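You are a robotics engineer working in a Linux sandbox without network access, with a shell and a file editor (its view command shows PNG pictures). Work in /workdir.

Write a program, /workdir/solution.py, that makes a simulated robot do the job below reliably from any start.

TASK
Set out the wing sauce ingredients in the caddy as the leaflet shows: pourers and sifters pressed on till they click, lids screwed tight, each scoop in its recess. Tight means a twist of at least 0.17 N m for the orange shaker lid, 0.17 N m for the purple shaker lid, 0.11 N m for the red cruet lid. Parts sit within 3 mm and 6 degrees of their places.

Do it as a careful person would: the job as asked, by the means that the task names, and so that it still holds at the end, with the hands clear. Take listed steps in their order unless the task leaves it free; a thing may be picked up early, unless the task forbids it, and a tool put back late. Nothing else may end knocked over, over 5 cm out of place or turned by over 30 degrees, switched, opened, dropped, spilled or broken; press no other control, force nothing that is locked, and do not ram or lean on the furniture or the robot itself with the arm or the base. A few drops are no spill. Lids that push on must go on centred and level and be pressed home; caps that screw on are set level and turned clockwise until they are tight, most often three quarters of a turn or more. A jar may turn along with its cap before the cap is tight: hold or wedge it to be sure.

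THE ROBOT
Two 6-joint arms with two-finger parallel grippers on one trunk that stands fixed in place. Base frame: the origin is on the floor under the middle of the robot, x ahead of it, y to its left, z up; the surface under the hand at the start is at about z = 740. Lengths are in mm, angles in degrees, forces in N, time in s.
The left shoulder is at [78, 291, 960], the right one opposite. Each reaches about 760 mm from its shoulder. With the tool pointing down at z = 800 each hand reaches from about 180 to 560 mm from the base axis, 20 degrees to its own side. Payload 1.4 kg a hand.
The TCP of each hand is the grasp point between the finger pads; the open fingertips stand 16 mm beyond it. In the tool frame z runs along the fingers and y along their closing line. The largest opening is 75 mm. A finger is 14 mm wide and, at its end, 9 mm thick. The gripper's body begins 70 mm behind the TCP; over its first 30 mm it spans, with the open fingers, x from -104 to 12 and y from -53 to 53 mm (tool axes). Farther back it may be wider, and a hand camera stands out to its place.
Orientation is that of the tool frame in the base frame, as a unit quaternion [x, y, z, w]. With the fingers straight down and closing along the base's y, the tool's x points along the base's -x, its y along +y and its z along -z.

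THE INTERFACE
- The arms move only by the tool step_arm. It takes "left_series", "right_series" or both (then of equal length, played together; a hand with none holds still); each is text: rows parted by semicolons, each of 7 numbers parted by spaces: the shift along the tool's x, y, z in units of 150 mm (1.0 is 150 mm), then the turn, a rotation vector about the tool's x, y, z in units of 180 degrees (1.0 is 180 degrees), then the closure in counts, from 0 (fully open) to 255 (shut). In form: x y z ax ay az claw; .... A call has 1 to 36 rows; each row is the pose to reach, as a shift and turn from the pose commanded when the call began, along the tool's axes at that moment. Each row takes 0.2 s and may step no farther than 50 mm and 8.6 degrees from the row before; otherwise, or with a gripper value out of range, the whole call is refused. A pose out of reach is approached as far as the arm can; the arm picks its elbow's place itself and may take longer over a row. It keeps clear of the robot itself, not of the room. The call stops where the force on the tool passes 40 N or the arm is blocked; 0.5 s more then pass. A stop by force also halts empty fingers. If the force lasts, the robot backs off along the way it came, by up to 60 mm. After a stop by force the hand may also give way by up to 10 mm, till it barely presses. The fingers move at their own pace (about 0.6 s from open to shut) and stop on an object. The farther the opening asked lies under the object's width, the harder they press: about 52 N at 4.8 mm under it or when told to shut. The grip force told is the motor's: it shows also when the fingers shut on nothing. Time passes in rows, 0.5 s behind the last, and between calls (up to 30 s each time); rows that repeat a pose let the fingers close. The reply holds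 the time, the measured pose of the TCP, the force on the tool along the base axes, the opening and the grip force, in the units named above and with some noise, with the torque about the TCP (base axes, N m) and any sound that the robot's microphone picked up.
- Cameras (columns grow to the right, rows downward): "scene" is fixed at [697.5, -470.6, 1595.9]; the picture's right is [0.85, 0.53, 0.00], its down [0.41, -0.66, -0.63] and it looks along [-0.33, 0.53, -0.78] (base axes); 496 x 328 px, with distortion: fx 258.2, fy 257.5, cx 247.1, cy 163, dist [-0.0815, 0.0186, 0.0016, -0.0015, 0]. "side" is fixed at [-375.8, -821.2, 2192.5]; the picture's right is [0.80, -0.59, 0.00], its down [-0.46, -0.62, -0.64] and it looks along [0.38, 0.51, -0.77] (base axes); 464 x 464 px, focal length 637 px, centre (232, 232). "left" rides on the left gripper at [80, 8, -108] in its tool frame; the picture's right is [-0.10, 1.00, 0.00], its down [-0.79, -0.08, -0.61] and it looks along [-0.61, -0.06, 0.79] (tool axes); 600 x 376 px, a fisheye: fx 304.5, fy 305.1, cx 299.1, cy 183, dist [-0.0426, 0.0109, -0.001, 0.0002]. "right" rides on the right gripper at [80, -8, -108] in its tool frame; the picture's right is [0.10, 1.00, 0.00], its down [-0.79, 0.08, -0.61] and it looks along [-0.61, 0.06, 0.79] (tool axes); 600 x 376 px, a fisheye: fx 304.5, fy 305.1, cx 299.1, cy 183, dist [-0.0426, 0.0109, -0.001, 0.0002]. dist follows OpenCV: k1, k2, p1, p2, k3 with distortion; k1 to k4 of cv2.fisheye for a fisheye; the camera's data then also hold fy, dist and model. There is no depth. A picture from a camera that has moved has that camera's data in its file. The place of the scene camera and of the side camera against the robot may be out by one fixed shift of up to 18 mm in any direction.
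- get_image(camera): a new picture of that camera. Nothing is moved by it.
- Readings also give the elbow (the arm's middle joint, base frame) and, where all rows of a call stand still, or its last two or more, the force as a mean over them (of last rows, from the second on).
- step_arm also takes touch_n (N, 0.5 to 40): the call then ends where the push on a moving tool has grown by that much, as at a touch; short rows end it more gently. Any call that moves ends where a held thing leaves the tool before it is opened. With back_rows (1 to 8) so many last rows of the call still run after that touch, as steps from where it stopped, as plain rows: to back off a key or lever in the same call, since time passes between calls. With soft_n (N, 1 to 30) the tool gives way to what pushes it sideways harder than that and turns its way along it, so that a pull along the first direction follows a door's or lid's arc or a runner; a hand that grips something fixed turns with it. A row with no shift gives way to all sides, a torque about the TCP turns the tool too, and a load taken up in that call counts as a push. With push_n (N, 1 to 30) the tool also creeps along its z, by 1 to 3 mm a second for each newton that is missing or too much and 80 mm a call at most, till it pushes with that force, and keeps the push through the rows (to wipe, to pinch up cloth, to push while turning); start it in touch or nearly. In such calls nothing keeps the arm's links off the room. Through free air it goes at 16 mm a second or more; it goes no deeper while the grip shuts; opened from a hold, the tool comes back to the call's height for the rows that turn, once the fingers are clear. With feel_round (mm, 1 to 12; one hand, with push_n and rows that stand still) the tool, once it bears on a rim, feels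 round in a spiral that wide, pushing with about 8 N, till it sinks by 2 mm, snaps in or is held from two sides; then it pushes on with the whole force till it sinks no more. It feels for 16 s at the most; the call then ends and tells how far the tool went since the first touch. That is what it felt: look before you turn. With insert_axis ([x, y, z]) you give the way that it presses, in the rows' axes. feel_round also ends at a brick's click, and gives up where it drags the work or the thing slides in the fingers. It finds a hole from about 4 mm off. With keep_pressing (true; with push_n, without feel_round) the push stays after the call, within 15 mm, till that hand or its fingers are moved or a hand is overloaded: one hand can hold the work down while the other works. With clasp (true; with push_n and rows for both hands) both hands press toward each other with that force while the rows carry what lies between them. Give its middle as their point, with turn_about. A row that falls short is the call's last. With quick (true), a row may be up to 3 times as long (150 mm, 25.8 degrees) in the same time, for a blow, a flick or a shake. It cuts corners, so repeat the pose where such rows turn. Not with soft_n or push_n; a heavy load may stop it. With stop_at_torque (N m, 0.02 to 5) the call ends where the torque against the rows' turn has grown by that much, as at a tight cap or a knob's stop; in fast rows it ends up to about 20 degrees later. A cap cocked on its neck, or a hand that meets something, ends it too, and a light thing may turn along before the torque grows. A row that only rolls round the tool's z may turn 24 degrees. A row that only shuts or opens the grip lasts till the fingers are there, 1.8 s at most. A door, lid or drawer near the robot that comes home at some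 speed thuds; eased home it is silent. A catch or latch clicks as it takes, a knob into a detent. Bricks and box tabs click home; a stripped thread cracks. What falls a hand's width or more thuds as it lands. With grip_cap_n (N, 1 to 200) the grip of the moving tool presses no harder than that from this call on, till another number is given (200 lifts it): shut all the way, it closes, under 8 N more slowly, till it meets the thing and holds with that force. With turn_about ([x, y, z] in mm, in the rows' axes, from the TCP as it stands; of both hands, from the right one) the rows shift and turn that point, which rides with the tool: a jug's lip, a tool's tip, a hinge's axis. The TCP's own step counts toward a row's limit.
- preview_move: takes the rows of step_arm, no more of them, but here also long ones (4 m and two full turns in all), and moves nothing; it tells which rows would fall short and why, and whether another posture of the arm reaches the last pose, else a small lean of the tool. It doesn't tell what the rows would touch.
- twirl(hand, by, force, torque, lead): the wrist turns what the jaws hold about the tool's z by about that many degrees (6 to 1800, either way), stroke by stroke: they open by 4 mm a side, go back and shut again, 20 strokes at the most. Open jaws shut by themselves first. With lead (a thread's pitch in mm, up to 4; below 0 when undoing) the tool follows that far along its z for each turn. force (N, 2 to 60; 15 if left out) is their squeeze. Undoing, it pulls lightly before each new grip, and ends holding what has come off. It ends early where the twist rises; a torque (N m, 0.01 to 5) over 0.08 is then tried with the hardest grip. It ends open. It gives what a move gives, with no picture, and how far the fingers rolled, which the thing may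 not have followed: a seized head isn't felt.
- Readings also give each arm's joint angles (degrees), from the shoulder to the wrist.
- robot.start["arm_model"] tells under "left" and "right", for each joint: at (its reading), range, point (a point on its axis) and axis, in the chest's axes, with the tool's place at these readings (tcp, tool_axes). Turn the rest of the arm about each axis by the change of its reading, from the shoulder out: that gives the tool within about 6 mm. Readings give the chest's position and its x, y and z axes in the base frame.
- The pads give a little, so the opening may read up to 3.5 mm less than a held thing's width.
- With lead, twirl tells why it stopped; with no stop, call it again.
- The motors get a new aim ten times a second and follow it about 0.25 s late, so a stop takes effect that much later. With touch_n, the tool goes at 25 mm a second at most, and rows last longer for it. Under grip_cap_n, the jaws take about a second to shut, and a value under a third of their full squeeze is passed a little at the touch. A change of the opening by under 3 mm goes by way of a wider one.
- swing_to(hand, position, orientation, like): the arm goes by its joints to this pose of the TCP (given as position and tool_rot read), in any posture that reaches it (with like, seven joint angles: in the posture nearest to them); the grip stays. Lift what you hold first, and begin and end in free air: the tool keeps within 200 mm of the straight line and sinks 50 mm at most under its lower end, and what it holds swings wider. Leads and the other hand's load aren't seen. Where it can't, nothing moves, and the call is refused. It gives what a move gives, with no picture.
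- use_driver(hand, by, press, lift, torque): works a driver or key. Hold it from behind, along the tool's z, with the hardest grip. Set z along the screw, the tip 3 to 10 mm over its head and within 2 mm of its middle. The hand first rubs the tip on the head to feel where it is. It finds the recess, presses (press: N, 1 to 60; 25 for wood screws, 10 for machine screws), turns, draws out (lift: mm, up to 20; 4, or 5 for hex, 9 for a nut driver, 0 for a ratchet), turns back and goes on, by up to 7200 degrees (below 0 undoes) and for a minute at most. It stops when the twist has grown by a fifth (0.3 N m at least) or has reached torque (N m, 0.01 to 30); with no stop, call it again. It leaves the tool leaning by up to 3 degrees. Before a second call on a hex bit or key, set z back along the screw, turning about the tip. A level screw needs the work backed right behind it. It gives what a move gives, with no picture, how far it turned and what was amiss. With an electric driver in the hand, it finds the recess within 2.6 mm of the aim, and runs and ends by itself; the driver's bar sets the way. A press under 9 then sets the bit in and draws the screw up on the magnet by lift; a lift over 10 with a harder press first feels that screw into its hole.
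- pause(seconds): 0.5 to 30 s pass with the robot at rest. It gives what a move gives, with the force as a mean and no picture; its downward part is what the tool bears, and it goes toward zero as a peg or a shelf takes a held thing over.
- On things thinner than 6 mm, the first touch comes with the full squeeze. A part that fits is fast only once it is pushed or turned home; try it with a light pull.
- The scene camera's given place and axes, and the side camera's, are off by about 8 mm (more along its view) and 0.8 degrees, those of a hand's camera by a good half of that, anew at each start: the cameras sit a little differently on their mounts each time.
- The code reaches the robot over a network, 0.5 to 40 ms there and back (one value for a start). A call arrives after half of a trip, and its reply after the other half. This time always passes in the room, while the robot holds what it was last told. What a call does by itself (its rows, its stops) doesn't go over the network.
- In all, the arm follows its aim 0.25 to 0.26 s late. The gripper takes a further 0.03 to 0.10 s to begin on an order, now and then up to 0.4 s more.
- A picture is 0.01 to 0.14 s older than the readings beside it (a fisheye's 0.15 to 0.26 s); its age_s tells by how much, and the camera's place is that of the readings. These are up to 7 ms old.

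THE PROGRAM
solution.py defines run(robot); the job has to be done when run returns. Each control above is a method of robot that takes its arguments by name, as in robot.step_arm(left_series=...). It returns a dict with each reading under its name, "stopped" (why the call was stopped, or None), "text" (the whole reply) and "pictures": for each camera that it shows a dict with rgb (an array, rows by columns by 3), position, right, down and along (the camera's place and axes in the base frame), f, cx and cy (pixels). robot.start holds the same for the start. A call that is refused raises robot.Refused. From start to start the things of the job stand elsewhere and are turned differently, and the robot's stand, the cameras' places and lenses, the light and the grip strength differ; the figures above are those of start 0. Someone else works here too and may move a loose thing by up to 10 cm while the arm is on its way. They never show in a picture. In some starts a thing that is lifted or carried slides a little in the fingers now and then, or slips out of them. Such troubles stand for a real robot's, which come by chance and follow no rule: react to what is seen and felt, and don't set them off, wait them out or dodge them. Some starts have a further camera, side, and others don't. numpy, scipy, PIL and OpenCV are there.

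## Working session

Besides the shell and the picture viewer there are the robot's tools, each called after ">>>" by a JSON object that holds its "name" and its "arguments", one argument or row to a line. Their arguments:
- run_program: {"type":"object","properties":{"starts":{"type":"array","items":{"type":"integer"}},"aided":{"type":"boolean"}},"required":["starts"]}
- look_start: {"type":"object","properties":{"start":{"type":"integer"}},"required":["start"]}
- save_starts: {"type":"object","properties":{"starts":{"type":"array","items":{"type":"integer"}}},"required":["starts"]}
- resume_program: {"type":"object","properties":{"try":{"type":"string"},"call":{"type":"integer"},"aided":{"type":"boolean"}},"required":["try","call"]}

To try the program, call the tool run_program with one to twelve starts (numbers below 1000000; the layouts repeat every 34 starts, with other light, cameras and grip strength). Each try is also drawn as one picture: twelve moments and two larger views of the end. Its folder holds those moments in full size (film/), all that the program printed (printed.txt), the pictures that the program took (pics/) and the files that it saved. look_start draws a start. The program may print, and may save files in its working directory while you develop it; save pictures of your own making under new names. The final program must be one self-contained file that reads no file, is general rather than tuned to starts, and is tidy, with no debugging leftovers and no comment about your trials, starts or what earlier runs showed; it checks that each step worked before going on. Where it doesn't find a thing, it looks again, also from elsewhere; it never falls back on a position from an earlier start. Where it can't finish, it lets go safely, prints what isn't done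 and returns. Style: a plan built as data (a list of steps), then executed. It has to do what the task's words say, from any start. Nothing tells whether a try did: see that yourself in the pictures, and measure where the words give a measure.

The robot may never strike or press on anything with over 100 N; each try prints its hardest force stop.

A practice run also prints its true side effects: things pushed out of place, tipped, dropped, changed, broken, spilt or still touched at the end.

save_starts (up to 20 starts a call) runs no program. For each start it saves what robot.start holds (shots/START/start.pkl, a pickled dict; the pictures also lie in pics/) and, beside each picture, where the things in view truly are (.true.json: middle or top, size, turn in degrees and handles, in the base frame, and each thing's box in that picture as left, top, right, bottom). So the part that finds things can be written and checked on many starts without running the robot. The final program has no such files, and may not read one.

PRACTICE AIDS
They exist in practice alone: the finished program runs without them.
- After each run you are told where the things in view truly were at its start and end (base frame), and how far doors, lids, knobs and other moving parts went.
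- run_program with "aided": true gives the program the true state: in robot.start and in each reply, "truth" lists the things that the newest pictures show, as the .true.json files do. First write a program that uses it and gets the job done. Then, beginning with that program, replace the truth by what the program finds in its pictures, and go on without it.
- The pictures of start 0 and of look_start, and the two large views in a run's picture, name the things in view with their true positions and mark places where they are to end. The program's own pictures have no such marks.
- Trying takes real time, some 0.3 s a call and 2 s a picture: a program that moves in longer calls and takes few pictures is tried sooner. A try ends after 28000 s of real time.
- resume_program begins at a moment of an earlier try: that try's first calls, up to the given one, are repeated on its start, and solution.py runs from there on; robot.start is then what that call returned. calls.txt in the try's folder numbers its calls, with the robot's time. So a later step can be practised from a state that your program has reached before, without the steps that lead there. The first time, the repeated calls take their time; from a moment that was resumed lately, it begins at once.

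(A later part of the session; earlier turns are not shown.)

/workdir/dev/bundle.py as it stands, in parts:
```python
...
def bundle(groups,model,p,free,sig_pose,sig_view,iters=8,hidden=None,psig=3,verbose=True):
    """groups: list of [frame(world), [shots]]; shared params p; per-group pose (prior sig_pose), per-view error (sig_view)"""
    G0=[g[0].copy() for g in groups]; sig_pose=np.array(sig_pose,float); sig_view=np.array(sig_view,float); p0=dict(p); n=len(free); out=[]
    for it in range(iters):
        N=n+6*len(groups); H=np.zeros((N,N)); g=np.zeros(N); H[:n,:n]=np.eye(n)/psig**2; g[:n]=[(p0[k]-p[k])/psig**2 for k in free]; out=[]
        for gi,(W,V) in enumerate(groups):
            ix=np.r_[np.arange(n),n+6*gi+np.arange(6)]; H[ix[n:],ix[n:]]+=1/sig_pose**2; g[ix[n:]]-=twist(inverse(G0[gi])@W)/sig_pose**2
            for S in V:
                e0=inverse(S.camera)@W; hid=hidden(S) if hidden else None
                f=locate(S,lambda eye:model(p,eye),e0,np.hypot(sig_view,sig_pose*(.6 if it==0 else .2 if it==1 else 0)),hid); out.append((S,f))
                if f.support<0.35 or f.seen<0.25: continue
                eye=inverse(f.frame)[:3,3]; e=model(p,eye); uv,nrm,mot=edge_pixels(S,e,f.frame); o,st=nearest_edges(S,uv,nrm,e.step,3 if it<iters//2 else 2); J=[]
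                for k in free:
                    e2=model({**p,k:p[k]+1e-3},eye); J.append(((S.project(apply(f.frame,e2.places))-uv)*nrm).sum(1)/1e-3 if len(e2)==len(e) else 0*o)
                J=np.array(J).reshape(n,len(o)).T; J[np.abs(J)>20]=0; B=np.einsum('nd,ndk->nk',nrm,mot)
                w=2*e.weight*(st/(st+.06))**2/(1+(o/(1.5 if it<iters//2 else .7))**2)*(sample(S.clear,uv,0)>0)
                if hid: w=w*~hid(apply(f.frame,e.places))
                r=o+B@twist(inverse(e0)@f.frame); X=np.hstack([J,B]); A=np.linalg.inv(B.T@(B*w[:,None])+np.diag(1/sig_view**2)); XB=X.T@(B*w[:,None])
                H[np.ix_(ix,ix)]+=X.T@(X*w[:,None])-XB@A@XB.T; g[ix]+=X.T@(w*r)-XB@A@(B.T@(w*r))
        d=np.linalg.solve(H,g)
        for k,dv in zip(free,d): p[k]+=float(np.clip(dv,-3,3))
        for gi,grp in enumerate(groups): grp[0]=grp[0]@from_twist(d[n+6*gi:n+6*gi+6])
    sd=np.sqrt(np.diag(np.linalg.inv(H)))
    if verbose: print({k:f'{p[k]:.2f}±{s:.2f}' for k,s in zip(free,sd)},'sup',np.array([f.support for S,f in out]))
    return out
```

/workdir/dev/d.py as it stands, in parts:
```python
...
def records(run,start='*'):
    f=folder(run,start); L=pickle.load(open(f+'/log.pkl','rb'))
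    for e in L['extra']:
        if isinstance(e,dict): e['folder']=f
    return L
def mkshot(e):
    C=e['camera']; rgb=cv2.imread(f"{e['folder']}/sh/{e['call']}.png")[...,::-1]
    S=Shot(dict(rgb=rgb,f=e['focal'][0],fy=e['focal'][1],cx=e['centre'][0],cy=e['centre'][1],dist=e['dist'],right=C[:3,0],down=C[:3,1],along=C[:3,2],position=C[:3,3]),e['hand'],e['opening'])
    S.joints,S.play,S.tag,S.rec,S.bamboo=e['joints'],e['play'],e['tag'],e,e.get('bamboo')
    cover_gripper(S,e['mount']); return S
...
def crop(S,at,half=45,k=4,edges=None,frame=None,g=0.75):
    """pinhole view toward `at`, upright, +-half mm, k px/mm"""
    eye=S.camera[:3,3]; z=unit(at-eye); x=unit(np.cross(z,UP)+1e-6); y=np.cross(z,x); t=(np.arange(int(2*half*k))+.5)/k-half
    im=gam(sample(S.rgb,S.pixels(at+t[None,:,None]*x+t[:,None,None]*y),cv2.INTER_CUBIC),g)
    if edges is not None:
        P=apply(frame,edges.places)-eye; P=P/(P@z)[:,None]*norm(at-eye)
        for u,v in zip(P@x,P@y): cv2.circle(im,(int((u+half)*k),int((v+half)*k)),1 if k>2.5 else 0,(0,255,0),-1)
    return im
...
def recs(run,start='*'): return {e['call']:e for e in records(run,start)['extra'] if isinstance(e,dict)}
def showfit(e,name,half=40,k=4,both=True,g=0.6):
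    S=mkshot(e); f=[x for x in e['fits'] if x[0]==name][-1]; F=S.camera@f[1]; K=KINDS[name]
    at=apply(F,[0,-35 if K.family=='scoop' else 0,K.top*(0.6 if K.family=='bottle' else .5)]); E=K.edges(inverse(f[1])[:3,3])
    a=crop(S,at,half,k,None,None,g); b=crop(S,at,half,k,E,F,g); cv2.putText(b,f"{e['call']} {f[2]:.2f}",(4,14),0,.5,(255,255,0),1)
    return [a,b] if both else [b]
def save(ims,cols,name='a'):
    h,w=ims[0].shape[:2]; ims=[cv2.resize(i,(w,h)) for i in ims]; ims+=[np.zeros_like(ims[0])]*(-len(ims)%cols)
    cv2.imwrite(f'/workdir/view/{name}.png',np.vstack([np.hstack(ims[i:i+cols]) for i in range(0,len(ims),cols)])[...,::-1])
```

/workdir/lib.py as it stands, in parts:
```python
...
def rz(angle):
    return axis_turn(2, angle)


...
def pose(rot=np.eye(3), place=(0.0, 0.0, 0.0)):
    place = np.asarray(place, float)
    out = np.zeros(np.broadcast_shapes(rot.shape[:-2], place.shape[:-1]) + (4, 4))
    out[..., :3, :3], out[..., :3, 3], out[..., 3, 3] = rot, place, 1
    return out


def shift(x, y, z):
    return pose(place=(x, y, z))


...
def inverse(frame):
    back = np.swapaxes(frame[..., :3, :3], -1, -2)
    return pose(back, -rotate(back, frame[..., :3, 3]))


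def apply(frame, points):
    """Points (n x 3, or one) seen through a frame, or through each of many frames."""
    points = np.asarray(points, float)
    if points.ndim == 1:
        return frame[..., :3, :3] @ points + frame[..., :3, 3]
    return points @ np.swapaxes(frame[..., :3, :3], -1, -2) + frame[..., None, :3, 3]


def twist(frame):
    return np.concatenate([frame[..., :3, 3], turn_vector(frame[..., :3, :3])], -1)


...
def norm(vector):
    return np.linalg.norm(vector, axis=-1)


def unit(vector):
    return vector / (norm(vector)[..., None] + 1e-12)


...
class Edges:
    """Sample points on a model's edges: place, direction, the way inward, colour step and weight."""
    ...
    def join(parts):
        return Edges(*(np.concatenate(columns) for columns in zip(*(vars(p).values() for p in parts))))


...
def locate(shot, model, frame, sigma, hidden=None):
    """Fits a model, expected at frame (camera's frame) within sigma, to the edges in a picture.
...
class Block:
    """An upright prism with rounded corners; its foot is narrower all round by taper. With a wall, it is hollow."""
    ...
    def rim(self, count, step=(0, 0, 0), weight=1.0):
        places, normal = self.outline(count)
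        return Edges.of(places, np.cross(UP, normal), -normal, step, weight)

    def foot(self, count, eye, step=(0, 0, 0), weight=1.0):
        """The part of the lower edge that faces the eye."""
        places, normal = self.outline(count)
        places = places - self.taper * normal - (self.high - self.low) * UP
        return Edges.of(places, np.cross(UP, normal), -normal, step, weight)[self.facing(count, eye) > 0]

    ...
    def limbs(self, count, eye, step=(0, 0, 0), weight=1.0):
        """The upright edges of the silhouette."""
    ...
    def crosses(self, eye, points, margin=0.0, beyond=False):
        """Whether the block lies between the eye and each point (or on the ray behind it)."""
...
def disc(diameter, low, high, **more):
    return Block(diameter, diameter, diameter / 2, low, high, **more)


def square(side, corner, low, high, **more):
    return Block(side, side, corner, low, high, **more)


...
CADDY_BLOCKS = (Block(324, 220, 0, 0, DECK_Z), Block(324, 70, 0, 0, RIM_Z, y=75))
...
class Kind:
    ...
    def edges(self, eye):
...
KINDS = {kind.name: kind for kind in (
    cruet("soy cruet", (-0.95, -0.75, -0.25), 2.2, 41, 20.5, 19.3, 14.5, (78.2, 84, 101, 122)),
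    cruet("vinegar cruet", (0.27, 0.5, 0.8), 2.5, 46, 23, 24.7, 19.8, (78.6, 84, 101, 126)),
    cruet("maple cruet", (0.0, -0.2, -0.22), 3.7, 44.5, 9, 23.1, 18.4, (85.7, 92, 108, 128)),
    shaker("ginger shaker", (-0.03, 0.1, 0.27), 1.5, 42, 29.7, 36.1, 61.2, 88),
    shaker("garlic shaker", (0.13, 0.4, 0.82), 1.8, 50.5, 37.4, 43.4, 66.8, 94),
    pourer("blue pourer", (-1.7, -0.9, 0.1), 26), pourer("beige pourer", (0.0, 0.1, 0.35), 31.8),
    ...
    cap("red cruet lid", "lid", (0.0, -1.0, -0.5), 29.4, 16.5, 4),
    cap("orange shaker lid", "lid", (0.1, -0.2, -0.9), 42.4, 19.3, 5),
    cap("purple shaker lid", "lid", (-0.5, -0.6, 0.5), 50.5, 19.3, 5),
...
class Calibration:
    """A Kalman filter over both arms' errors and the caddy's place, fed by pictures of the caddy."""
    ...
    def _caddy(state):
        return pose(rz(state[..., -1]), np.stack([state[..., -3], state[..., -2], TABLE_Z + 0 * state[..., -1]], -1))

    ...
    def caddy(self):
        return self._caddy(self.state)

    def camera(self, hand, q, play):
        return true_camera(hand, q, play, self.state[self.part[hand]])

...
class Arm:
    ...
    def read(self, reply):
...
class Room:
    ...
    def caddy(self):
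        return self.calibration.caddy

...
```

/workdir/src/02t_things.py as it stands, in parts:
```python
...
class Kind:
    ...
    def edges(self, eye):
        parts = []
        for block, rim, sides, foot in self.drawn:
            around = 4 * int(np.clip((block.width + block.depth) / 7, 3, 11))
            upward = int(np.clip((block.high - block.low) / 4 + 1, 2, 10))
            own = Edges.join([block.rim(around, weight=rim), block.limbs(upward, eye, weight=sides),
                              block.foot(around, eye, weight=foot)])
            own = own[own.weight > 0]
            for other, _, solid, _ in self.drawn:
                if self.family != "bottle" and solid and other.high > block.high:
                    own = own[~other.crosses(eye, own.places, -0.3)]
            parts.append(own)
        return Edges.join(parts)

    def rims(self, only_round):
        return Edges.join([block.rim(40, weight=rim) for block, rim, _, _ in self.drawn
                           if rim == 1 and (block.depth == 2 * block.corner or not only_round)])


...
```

```bash
cd /workdir && cat >> dev/d.py <<'E'
def true_frame(e,name,caddy=None):
    """true pose (my base frame) of a thing at a record, mapped through the caddy"""
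    f=[x for x in e['fits'] if x[0]==name][-1]; t=f[6]
    if t is None: return None
    F=pose(rz(t['yaw']),[*t['centre'][:2],(t['centre'][2]-t['size'][2]/2+t['foot_top_z'][0])/2 if 'foot_top_z' in t else t['centre'][2]-t['size'][2]/2])
    if 'scoop' in name: F=F@shift(0,t['size'][1]/2-t['size'][0]/2,0)
    return caddy@F
def gauge(run,start='*'):
    L=records(run,start); st=[e for e in L['extra'] if isinstance(e,tuple) and e[0]=='state'][0][1]; c=L['truth']['bamboo caddy']
    return Calibration._caddy(st)@inverse(pose(rz(c['yaw']),[*c['centre'][:2],740])),pose(rz(c['yaw']),[*c['centre'][:2],740])
E
./py <<'E'
R=recs(30); G,TC=gauge(30)
ims=[]
for call in (213,217,221,199):
    e=R[call]; S=mkshot(e); cf=[x for x in e['fits'] if x[0]=='caddy']
    g=S.camera@cf[-1][1]@inverse(TC) if cf else G
    F=true_frame(e,'ginger shaker',g); K=KINDS['ginger shaker']
    at=apply(F,[0,0,62]); E=K.edges(apply(inverse(F),S.camera[:3,3]))
    ims+=[crop(S,at,40,5,None,None,.7),crop(S,at,40,5,E,F,.7)]
    print(call,bool(cf),norm(at-S.camera[:3,3]))
save(ims,4)
E
```

```text
213 True 193.8922334924535
217 True 190.1428194550136
221 False 160.9358622215871
199 True 161.18018322283737
```

View /workdir/view/a.png

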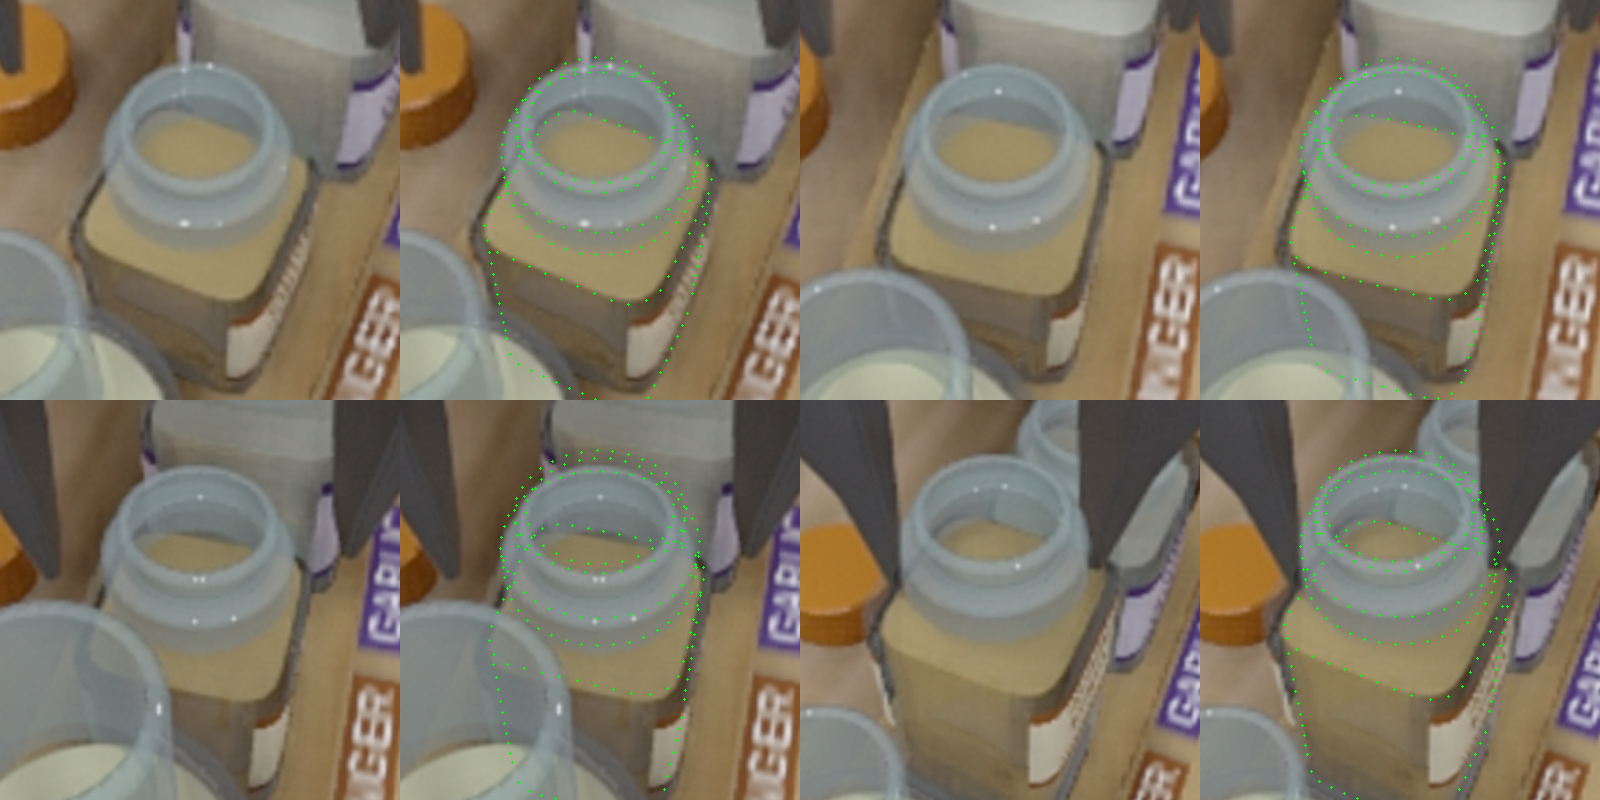

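```bash
cd /workdir && sed -i 's/f=locate(S,lambda eye:model(p,eye),e0,np.hypot(sig_view,/sig_view=getattr(S,"sig",sig_view); f=locate(S,lambda eye:model(p,eye),e0,np.hypot(sig_view,/' dev/bundle.py && cat > dev/refit.py <<'E'
from bundle import *
_cache={}
def gather(name,runs,maxviews=60,held=True,minsup=0.45):
    groups=[]
    for run,start in runs:
        if (run,start) not in _cache: _cache[run,start]=recs(run,start),gauge(run,start)
        R,(G,TC)=_cache[run,start]; last=None
        for call,e in R.items():
            fs=[x for x in e['fits'] if x[0]==name]
            if not fs or fs[-1][6] is None or not fs[-1][4] or fs[-1][6]['tilt']>2 or fs[-1][3]<0.5: continue
            cf=[x for x in e['fits'] if x[0]=='caddy']; t=fs[-1][6]
            good=bool(cf) and cf[-1][3]>0.2
            if cf: c=cf[-1][6]; TC=pose(rz(c['yaw']),[*c['centre'][:2],740])
            F=true_frame(e,name,G); near=norm((inverse(G@TC)@F)[:2,3])<190
            g=e['camera']@cf[-1][1]@inverse(TC) if good and near else G
            W=true_frame(e,name,np.eye(4)); e=dict(e,camera=inverse(g)@e['camera'])
            if not KINDS[name].period: W[:3,:3]=np.eye(3)
            if norm(twist(inverse(W)@e['camera']@fs[-1][1])[:3])>9: continue
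            key=(tuple(t['centre']),t['yaw']); sig=np.array([.4,.4,.4,.1,.1,.1])*(1 if good and near else 3)
            if key!=last: groups.append([W,[],TC])
            last=key; groups[-1][1].append((e,sig))
    rng=np.random.default_rng(0); n=sum(len(g[1]) for g in groups); out=[]
    for W,V,TC in groups:
        keep=[]
        for e,sig in V:
            if rng.uniform()<maxviews/n*(1.5 if sig[0]<1 else .7):
                S=mkshot(e); S.sig=sig; S.TC=TC; keep.append(S)
        if keep: out.append([W,keep])
    return out
def hid(S):
    def f(points):
        back=inverse(S.TC); P=apply(back@S.camera,points); eye=apply(back,S.camera[:3,3])
        return np.any([b.crosses(eye,P,0.5) for b in CADDY_BLOCKS],0)
    return f
def refit(groups,make,p,free=None,iters=6,**k):
    p=dict(p); out=bundle(groups,lambda p,eye:make(**p).edges(eye),p,free or list(p),(1,1,.3,.5,.5,1),(1,1,1,.2,.2,.2),iters,hid,verbose=False,**k)
    print({k:round(v,1) for k,v in p.items()},'support %.2f'%np.median([f.support for S,f in out]),len(out)); return p,out
def check(groups,kind):
    """free fits: error against the anchor"""
    E=[]
    for W,V in groups:
        for S in V:
            e0=inverse(S.camera)@W; f=locate(S,kind.edges,e0,np.array([3,3,3,.5,.5,2 if kind.period else .01]),hid(S)); d=twist(inverse(e0)@f.frame); ray=-unit(inverse(e0)[:3,3])
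            E.append([d[:3]@ray,d[2],d[:2]@unit(ray[:2]),f.support,S.sig[0]])
    E=np.array(E)
    for m in (E[:,4]<1,E[:,4]>1):
        if m.any(): print('   n',m.sum(),'depth,z,away,sup median',np.median(E[m,:4],0),'mad',1.48*np.median(np.abs(E[m,:4]-np.median(E[m,:4],0)),0))
E
./py <<'E'
from refit import *
def mk(top,side,fill,fc,flow,mouth,mtop,bore,btop,ring,rlow,rtop):
    return replace(K,drawn=((square(side,fc,flow,fill),1,1,.6),(disc(mouth,top-8,mtop),1,1,0),(disc(bore,0,btop),.6,0,0),(disc(ring,rlow,rtop),.5,1,1)))
for name,p in (('ginger shaker',dict(top=88,side=38,fill=61.2,fc=7.6,flow=5,mouth=29.7,mtop=88,bore=25.7,btop=88,ring=36.1,rlow=72,rtop=80)),('garlic shaker',dict(top=94,side=46.5,fill=66.8,fc=7.6,flow=5,mouth=37.4,mtop=94,bore=33.4,btop=94,ring=43.4,rlow=78,rtop=86))):
    K=KINDS[name]; g=gather(name,[(30,0)],30); print(name); check([[W.copy(),V] for W,V in g],K)
    p,out=refit([[W.copy(),V] for W,V in g],mk,p,[k for k in p if k!='top']); check(g,mk(**p))
E
```

```text
ginger shaker
   n 26 depth,z,away,sup median [ 3.87 -3.03  2.19  0.66] mad [1.49 1.3  0.74 0.05]
   n 8 depth,z,away,sup median [ 3.84 -3.98  0.79  0.69] mad [0.77 0.23 1.33 0.02]
{'top': 88, 'side': 37.5, 'fill': 62.0, 'fc': 7.7, 'flow': 7.2, 'mouth': 28.4, 'mtop': 87.4, 'bore': 25.7, 'btop': 89.1, 'ring': 34.9, 'rlow': 72.3, 'rtop': 80.3} support 0.76 34
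   n 26 depth,z,away,sup median [ 0.11 -0.06  0.05  0.77] mad [0.31 0.44 0.23 0.04]
   n 8 depth,z,away,sup median [-0.2  -0.52 -1.73  0.78] mad [0.64 0.24 0.64 0.02]
garlic shaker
   n 3 depth,z,away,sup median [ 0.68 -0.    1.98  0.58] mad [0.01 1.28 0.1  0.  ]
   n 5 depth,z,away,sup median [0.52 0.84 1.7  0.56] mad [0.4  0.85 0.6  0.07]
{'top': 94, 'side': 46.8, 'fill': 69.1, 'fc': 10.1, 'flow': 8.0, 'mouth': 36.1, 'mtop': 94.4, 'bore': 32.5, 'btop': 95.4, 'ring': 42.6, 'rlow': 79.4, 'rtop': 87.3} support 0.70 8
   n 3 depth,z,away,sup median [ 0.46 -0.55 -0.03  0.7 ] mad [0.06 0.56 0.02 0.1 ]
   n 5 depth,z,away,sup median [-1.87  1.9  -0.53  0.7 ] mad [0.73 0.82 0.16 0.04]
```

```bash
cd /workdir && ./py <<'E'
R=recs(30)
ims=[]
for name in ('blue pourer','beige pourer','yellow sifter','white sifter','red cruet lid','purple shaker lid'):
    calls=[c for c,e in R.items() if any(f[0]==name and f[4] and f[3]>.5 for f in e['fits'])]
    d=[norm([f for f in R[c]['fits'] if f[0]==name][-1][1][:3,3]) for c in calls]
    calls=[c for c,x in zip(calls,d) if x<200]
    print(name,calls)
    for c in [calls[0],calls[min(2,len(calls)-1)],calls[len(calls)*2//3],calls[-1]]: ims+=showfit(R[c],name,28,4.5,True,.7)[:1]
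save(ims,6)
E
```

```text
blue pourer [442, 448, 455, 463, 466, 488, 491, 512, 515, 533, 536, 558, 561, 778, 1076, 1080, 1085, 1089, 1092, 1114]
beige pourer [571, 577, 584, 588, 591, 609]
yellow sifter [1118, 1123, 1127, 1131, 1134, 1149, 1152, 1167, 1170, 1185, 1188, 1221, 1224, 1245, 1248]
white sifter [612, 618, 624, 628, 631, 646, 665, 668]
red cruet lid [1257, 1261, 1267, 1271, 1274, 1288, 1291, 1303, 1307, 1311]
purple shaker lid [650, 654, 661, 665, 668, 680, 684, 689]
```

View /workdir/view/a.png

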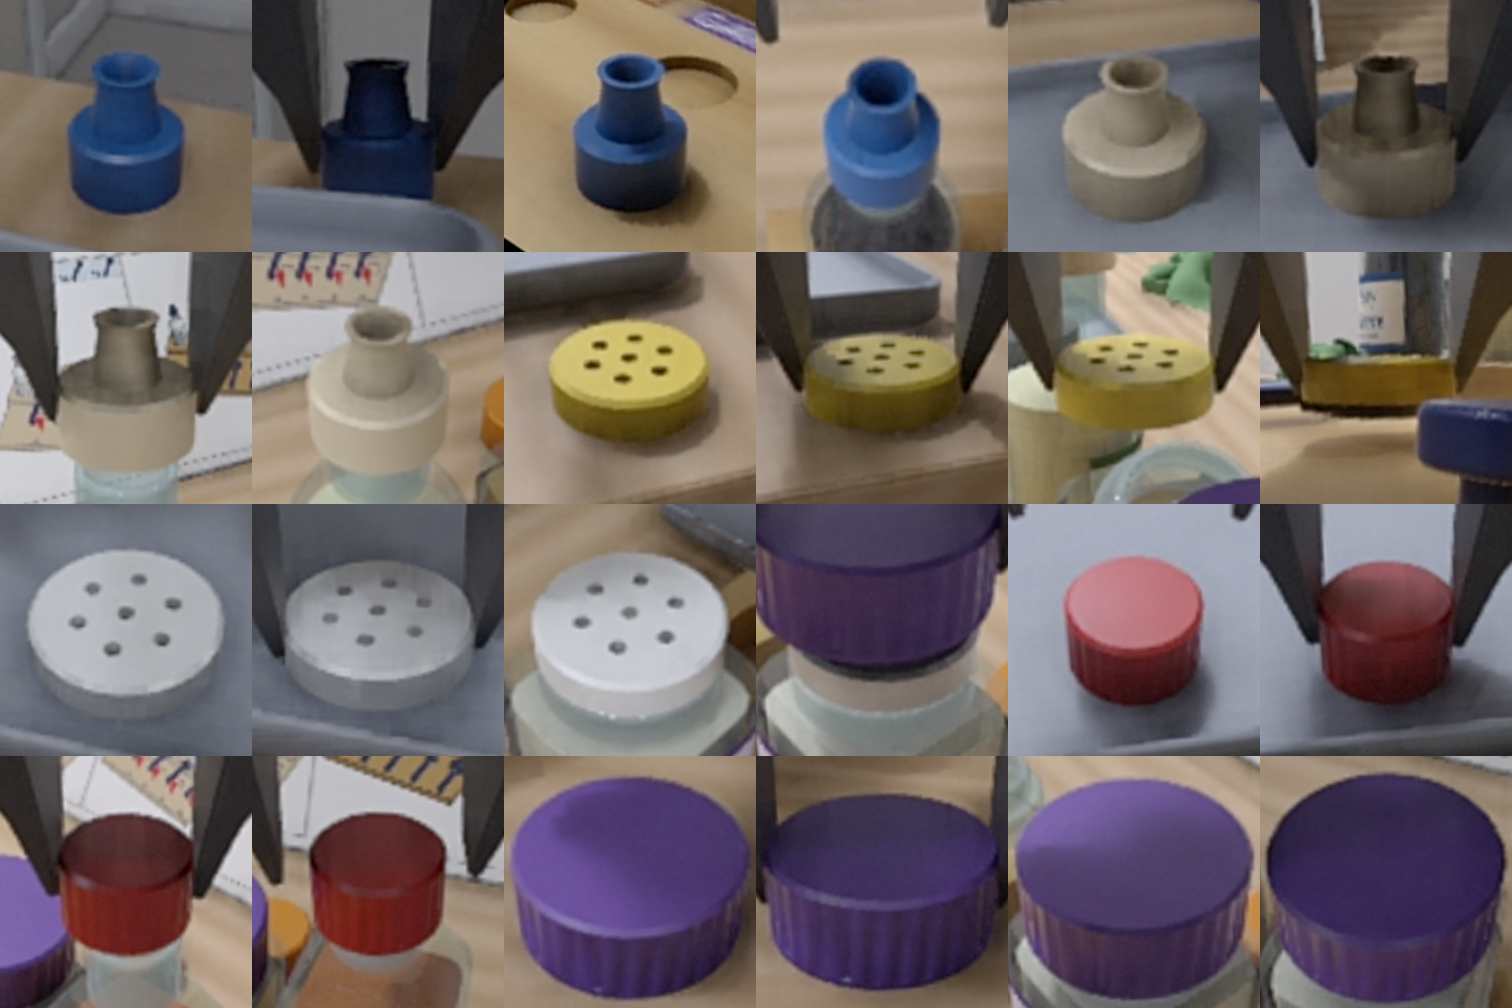

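```bash
cd /workdir && ./py <<'E'
from refit import *
def mkcap(size,body,rim,top): return replace(K,drawn=((disc(rim,0,top),1,0,0),(disc(size,0,body),0,1,1)))
def mkp(size,body,rim,top,lip,ltop,bore,s1,s0): return replace(K,drawn=((disc(rim,0,top),1,0,0),(disc(size,0,body),0,1,1),(disc(s1,15,27,taper=(s1-s0)/2),0,1,0),(disc(lip,27.5,ltop),1,0,0),(disc(bore,0,ltop),.6,0,0)))
for name,mk,p in (('yellow sifter',mkcap,dict(size=35.1,body=7.6,rim=34.4,top=8.6)),('white sifter',mkcap,dict(size=42.5,body=7.6,rim=42,top=8.6)),('purple shaker lid',mkcap,dict(size=50.5,body=18.3,rim=50,top=19.3)),('orange shaker lid',mkcap,dict(size=42.5,body=18.3,rim=42,top=19.3)),
  ('blue pourer',mkp,dict(size=26,body=12.8,rim=25.4,top=13.8,lip=14.2,ltop=29,bore=10.4,s1=12.2,s0=15.5)),('beige pourer',mkp,dict(size=31.6,body=12.8,rim=31,top=13.8,lip=14.2,ltop=29,bore=10.4,s1=12.2,s0=15.5))):
    K=KINDS[name]; g=gather(name,[(30,0)],30); print(name); check([[W.copy(),V] for W,V in g],K)
    p,out=refit([[W.copy(),V] for W,V in g],mk,p,[k for k in p if k!='body'],psig=1); check(g,mk(**p))
def mkc(side,corner,fill,flow,neck,nlow,ntop,bore,btop):
    return replace(K,drawn=((square(side,min(corner,side/2),flow,fill),1,1,.6),(disc(neck,nlow,ntop),1,1,1),(disc(bore,0,btop),.4,0,0)))
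for name in ('soy cruet','vinegar cruet','maple cruet'):
    K=KINDS[name]; a,b,c=[x[0] for x in K.drawn]; p=dict(side=a.width,corner=a.corner if name[0]=='m' else 99,fill=a.high,flow=a.low,neck=b.width,nlow=b.low,ntop=b.high,bore=c.width,btop=c.high)
    g=gather(name,[(30,0)],30); print(name,p); check([[W.copy(),V] for W,V in g],K)
    p,out=refit([[W.copy(),V] for W,V in g],mkc,p,psig=1); check(g,mkc(**p))
E
grep "closed off" runs/030_start0/printed.txt | awk '{print $(NF-6),$(NF-5),$(NF-4),$(NF-3)}' | head -0; grep -o "opening [0-9.]* / [0-9.]*" runs/030_start0/printed.txt | sort | uniq -c
```

```text
yellow sifter
   n 5 depth,z,away,sup median [2.32 0.03 2.57 0.81] mad [0.59 0.35 0.46 0.02]
   n 5 depth,z,away,sup median [1.05 0.87 1.84 0.8 ] mad [0.33 0.79 0.86 0.03]
{'size': 34.4, 'body': 7.6, 'rim': 35.0, 'top': 8.6} support 0.82 10
   n 5 depth,z,away,sup median [0.76 0.6  1.11 0.8 ] mad [1.63 0.34 1.53 0.05]
   n 5 depth,z,away,sup median [-0.13  1.62  0.47  0.82] mad [0.57 0.26 0.77 0.02]
white sifter
   n 5 depth,z,away,sup median [-0.23  0.52  0.7   0.88] mad [0.64 0.67 1.77 0.08]
   n 3 depth,z,away,sup median [-0.96 -0.54 -1.74  0.86] mad [0.24 0.61 0.19 0.06]
{'size': 42.5, 'body': 7.6, 'rim': 42.9, 'top': 8.6} support 0.88 8
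   n 5 depth,z,away,sup median [0.16 0.3  0.68 0.88] mad [0.98 0.39 1.6  0.05]
   n 3 depth,z,away,sup median [-0.43 -0.88 -1.13  0.88] mad [0.41 0.91 0.02 0.04]
purple shaker lid
   n 4 depth,z,away,sup median [0.57 0.47 0.96 0.91] mad [0.21 0.39 0.28 0.05]
   n 5 depth,z,away,sup median [0.36 1.08 1.72 0.94] mad [0.18 1.29 0.57 0.  ]
{'size': 50.4, 'body': 18.3, 'rim': 50.5, 'top': 19.4} support 0.93 9
   n 4 depth,z,away,sup median [0.5  0.46 0.87 0.91] mad [0.19 0.37 0.27 0.04]
   n 5 depth,z,away,sup median [0.26 1.1  1.61 0.93] mad [0.12 1.23 0.58 0.01]
orange shaker lid
   n 5 depth,z,away,sup median [ 0.76 -0.96 -0.12  0.94] mad [0.38 0.24 0.34 0.  ]
{'size': 42.3, 'body': 18.3, 'rim': 42.3, 'top': 19.0} support 0.94 5
   n 5 depth,z,away,sup median [-0.29 -0.11 -0.67  0.94] mad [0.51 0.39 0.33 0.01]
blue pourer
   n 6 depth,z,away,sup median [ 2.94 -2.39  1.75  0.75] mad [0.24 0.51 0.21 0.08]
   n 5 depth,z,away,sup median [ 2.39 -1.12  2.2   0.8 ] mad [2.12 0.26 1.59 0.04]
{'size': 25.1, 'body': 12.8, 'rim': 25.5, 'top': 13.6, 'lip': 14.1, 'ltop': 28.9, 'bore': 10.3, 's1': 11.9, 's0': 15.3} support 0.77 11
   n 6 depth,z,away,sup median [-0.12 -0.26 -0.31  0.79] mad [0.63 0.29 0.47 0.04]
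   n 5 depth,z,away,sup median [ 0.65 -0.59 -0.58  0.72] mad [1.12 1.97 1.57 0.05]
beige pourer
   n 3 depth,z,away,sup median [ 0.68 -0.22  0.48  0.67] mad [0.17 0.51 0.26 0.09]
   n 3 depth,z,away,sup median [ 2.55 -1.58  2.01  0.73] mad [0.3  0.34 0.03 0.13]
{'size': 31.4, 'body': 12.8, 'rim': 31.7, 'top': 14.0, 'lip': 13.7, 'ltop': 29.0, 'bore': 10.3, 's1': 11.9, 's0': 15.3} support 0.77 6
   n 3 depth,z,away,sup median [-0.53  0.17 -0.37  0.78] mad [0.17 0.47 0.08 0.03]
   n 3 depth,z,away,sup median [ 1.18 -1.05  0.76  0.77] mad [0.71 0.02 0.52 0.07]
soy cruet {'side': 37.2, 'corner': 99, 'fill': 78.2, 'flow': 4, 'neck': 19.3, 'nlow': 101, 'ntop': 122, 'bore': 14.5, 'btop': 122}
   n 13 depth,z,away,sup median [-0.   -0.18 -0.22  0.74] mad [1.66 0.62 0.94 0.06]
   n 4 depth,z,away,sup median [-0.69 -0.2  -2.14  0.72] mad [0.16 0.14 0.18 0.01]
{'side': 37.4, 'corner': 99.0, 'fill': 77.5, 'flow': 4.9, 'neck': 18.9, 'nlow': 99.8, 'ntop': 121.3, 'bore': 14.7, 'btop': 122.2} support 0.74 17
   n 13 depth,z,away,sup median [-0.03 -0.03 -0.12  0.75] mad [0.93 0.46 0.73 0.05]
   n 4 depth,z,away,sup median [-0.86  0.   -2.06  0.74] mad [0.14 0.13 0.25 0.01]
vinegar cruet {'side': 42.2, 'corner': 99, 'fill': 78.6, 'flow': 4, 'neck': 24.7, 'nlow': 101, 'ntop': 126, 'bore': 19.8, 'btop': 126}
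   n 5 depth,z,away,sup median [-1.07  0.67 -0.41  0.83] mad [0.19 0.45 0.24 0.05]
   n 3 depth,z,away,sup median [-2.02  0.73 -3.12  0.78] mad [0.51 0.42 0.28 0.  ]
{'side': 42.7, 'corner': 99.0, 'fill': 77.7, 'flow': 5.0, 'neck': 24.7, 'nlow': 100.4, 'ntop': 125.5, 'bore': 20.3, 'btop': 126.0} support 0.82 8
   n 5 depth,z,away,sup median [ 0.27 -0.25  0.11  0.84] mad [0.28 0.08 0.22 0.05]
   n 3 depth,z,away,sup median [-0.63 -0.11 -1.9   0.81] mad [0.21 0.06 0.22 0.  ]
maple cruet {'side': 40.7, 'corner': 7.1, 'fill': 85.7, 'flow': 4, 'neck': 23.1, 'nlow': 108, 'ntop': 128, 'bore': 18.4, 'btop': 128}
   n 7 depth,z,away,sup median [ 1.91 -1.13  2.23  0.7 ] mad [0.68 0.59 0.61 0.12]
   n 8 depth,z,away,sup median [ 0.42 -0.93 -1.65  0.78] mad [0.68 1.22 0.61 0.01]
{'side': 40.8, 'corner': 8.0, 'fill': 85.3, 'flow': 4.9, 'neck': 23.0, 'nlow': 108.0, 'ntop': 127.1, 'bore': 18.2, 'btop': 127.7} support 0.78 15
   n 7 depth,z,away,sup median [ 0.8  -0.18  1.58  0.75] mad [0.37 0.23 0.52 0.08]
   n 8 depth,z,away,sup median [-0.66 -0.1  -2.14  0.81] mad [0.51 1.11 0.57 0.02]
      1 opening 10.9 / 12.5
      1 opening 11.5 / 12.5
      1 opening 12.6 / 12.5
      2 opening 12.8 / 12.5
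      1 opening 12.9 / 12.5
      1 opening 18.0 / 19.3
      1 opening 21.9 / 23.1
      1 opening 22.1 / 23.1
      1 opening 23.8 / 24.7
      1 opening 23.9 / 26.0
      1 opening 24.4 / 26.0
      1 opening 26.5 / 27.5
      1 opening 29.1 / 29.4
      1 opening 29.2 / 29.4
      1 opening 30.4 / 31.8
      1 opening 33.2 / 35.1
      1 opening 33.6 / 36.1
      3 opening 33.7 / 36.1
      2 opening 33.8 / 36.1
      1 opening 33.9 / 36.1
      1 opening 41.0 / 42.5
      1 opening 42.2 / 43.4
      1 opening 48.7 / 50.5
      1 opening 49.6 / 50.5
```

```bash
cd /workdir && ./py <<'E'
R=recs(30)
ims=[]
for name in ('half teaspoon scoop','teaspoon scoop','half tablespoon scoop'):
    calls=[c for c,e in R.items() if any(f[0]==name and f[3]>.3 for f in e['fits'])]
    d=[norm([f for f in R[c]['fits'] if f[0]==name][-1][1][:3,3]) for c in calls]
    calls=[c for c,x in zip(calls,d) if x<240]
    print(name,calls)
    for c in [calls[0],calls[min(2,len(calls)-1)],calls[len(calls)*2//3],calls[-1]]: ims+=showfit(R[c],name,66,3,True,.6)[1:]
save(ims,4)
E
```

```text
half teaspoon scoop [812, 816, 821, 825, 828, 843, 846, 861, 864, 879, 882, 892, 895, 910, 913, 928, 931, 1118, 1257, 1401, 1405, 1410, 1414, 1417, 1426, 1430, 1435, 1439, 1442, 1451, 1455, 1459, 1463, 1466, 1475, 1479, 1485, 1489]
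teaspoon scoop [778, 938, 943, 950, 954, 957, 973]
half tablespoon scoop [612, 778, 782, 787, 791, 794, 808]
```

View /workdir/view/a.png

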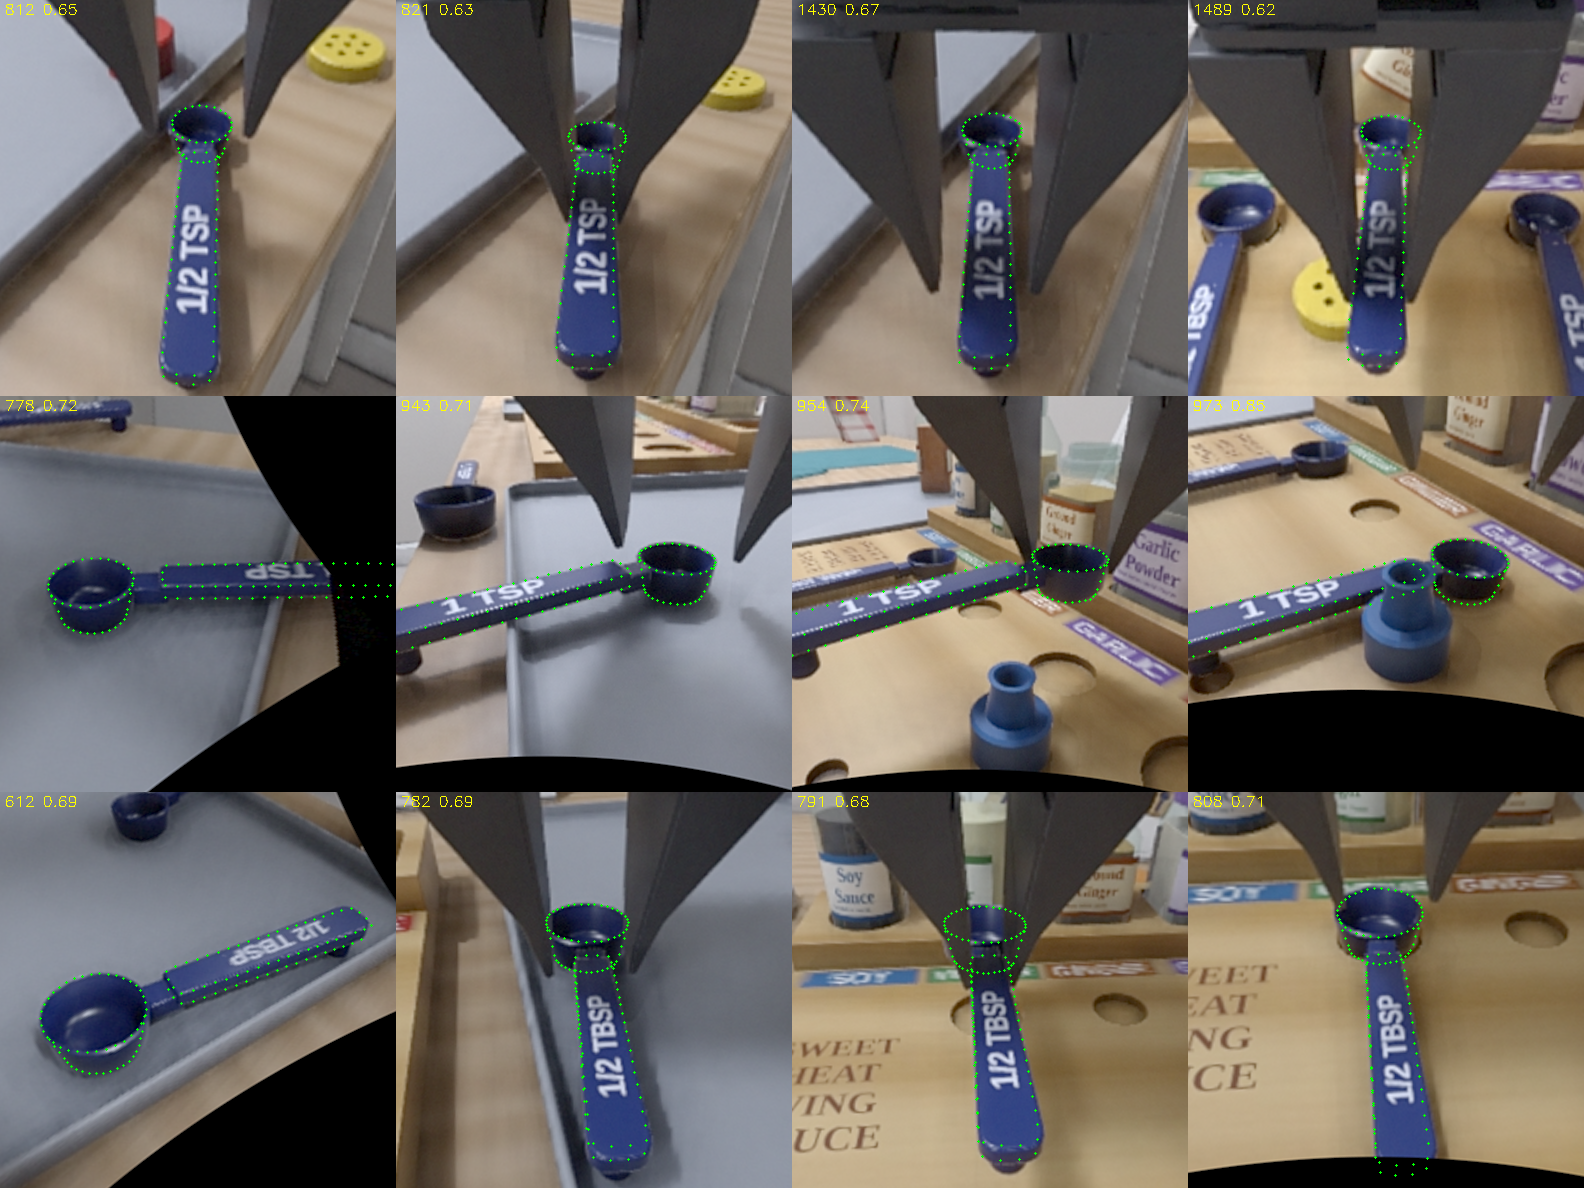

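```bash
cd /workdir && python3 - <<'E'
import re
s=open('src/02t_things.py').read()
old=s[s.index("            own = Edges.join([block.rim(around"):s.index("    def rims(")]
new='''            parts += [block.rim(around, weight=rim), block.limbs(upward, eye, weight=sides),
                      block.foot(around, eye, weight=foot)]
        edges = Edges.join(parts)
        edges = edges[edges.weight > 0]
        for block in self.solids if self.family in ("pourer", "scoop") else ():
            edges = edges[~block.crosses(eye, edges.places, -0.7)]
        return edges

'''
s=s.replace(old,new)
open('src/02t_things.py','w').write(s)
E
./py <<'E'
from refit import *
def mk(size,top,taper,w,corner,hlow,htop,start,end,peg,pegy):
    bowl=disc(size,0,top,taper=taper); pg=disc(peg,0,10,y=-pegy); handle=Block(w,end-start,corner,hlow,htop,y=-(end+start)/2); neck=Block(9,12,0,top-4,top,y=-size/2-5)
    return replace(K,drawn=((bowl,1,1,1),(handle,1,0,1),(pg,0,1,1)),solids=(bowl,handle,pg,neck))
for name in ('half teaspoon scoop','teaspoon scoop','half tablespoon scoop'):
    K=KINDS[name]; b=K.solids[0]; p=dict(size=b.width,top=b.high,taper=b.taper,w=13,corner=4,hlow=10.5,htop=15.2,start=b.width/2+9.6,end=101.5,peg=8,pegy=94)
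    g=gather(name,[(30,0)],30); print(name); check([[W.copy(),V] for W,V in g],K)
    p,out=refit([[W.copy(),V] for W,V in g],mk,p,psig=1); check(g,mk(**p))
    ims=[]
    for S,f in out[::max(1,len(out)//4)][:4]:
        F=S.camera@f.frame; ims.append(crop(S,apply(F,[0,-45,10]),62,3.2,mk(**p).edges(inverse(f.frame)[:3,3]),F,.6))
    IMS=globals().get('IMS',[])+ims
save(IMS,4)
E
```

```text
half teaspoon scoop
   n 12 depth,z,away,sup median [-0.37  2.19  1.17  0.69] mad [0.99 0.59 0.55 0.06]
{'size': 21.3, 'top': 11.9, 'taper': 2.6, 'w': 13.1, 'corner': 4.6, 'hlow': 10.6, 'htop': 15.4, 'start': 18.3, 'end': 102.1, 'peg': 8.1, 'pegy': 93.8} support 0.74 12
   n 12 depth,z,away,sup median [0.53 1.27 1.72 0.74] mad [0.27 0.21 0.51 0.02]
teaspoon scoop
   n 2 depth,z,away,sup median [-0.95  2.32  0.09  0.76] mad [0.12 1.31 0.5  0.01]
   n 4 depth,z,away,sup median [-0.23  1.56  0.74  0.74] mad [0.44 0.35 0.46 0.02]
{'size': 28.0, 'top': 12.9, 'taper': 3.0, 'w': 12.7, 'corner': 4.1, 'hlow': 9.9, 'htop': 14.8, 'start': 23.5, 'end': 102.7, 'peg': 8.5, 'pegy': 94.8} support 0.76 6
   n 2 depth,z,away,sup median [0.51 2.   1.55 0.74] mad [0.03 1.31 0.68 0.05]
   n 4 depth,z,away,sup median [1.06 1.05 1.88 0.77] mad [0.23 0.33 0.38 0.02]
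half tablespoon scoop
   n 1 depth,z,away,sup median [-1.35  1.   -0.93  0.71] mad [0. 0. 0. 0.]
   n 3 depth,z,away,sup median [-0.95  0.47 -0.25  0.69] mad [0.   0.77 1.92 0.02]
{'size': 31.5, 'top': 15.0, 'taper': 2.9, 'w': 13.1, 'corner': 3.3, 'hlow': 10.6, 'htop': 14.6, 'start': 24.2, 'end': 102.1, 'peg': 7.8, 'pegy': 94.5} support 0.72 4
   n 1 depth,z,away,sup median [-1.65  1.14 -1.21  0.69] mad [0. 0. 0. 0.]
   n 3 depth,z,away,sup median [0.58 0.06 1.11 0.74] mad [1.13 0.63 0.98 0.02]
```

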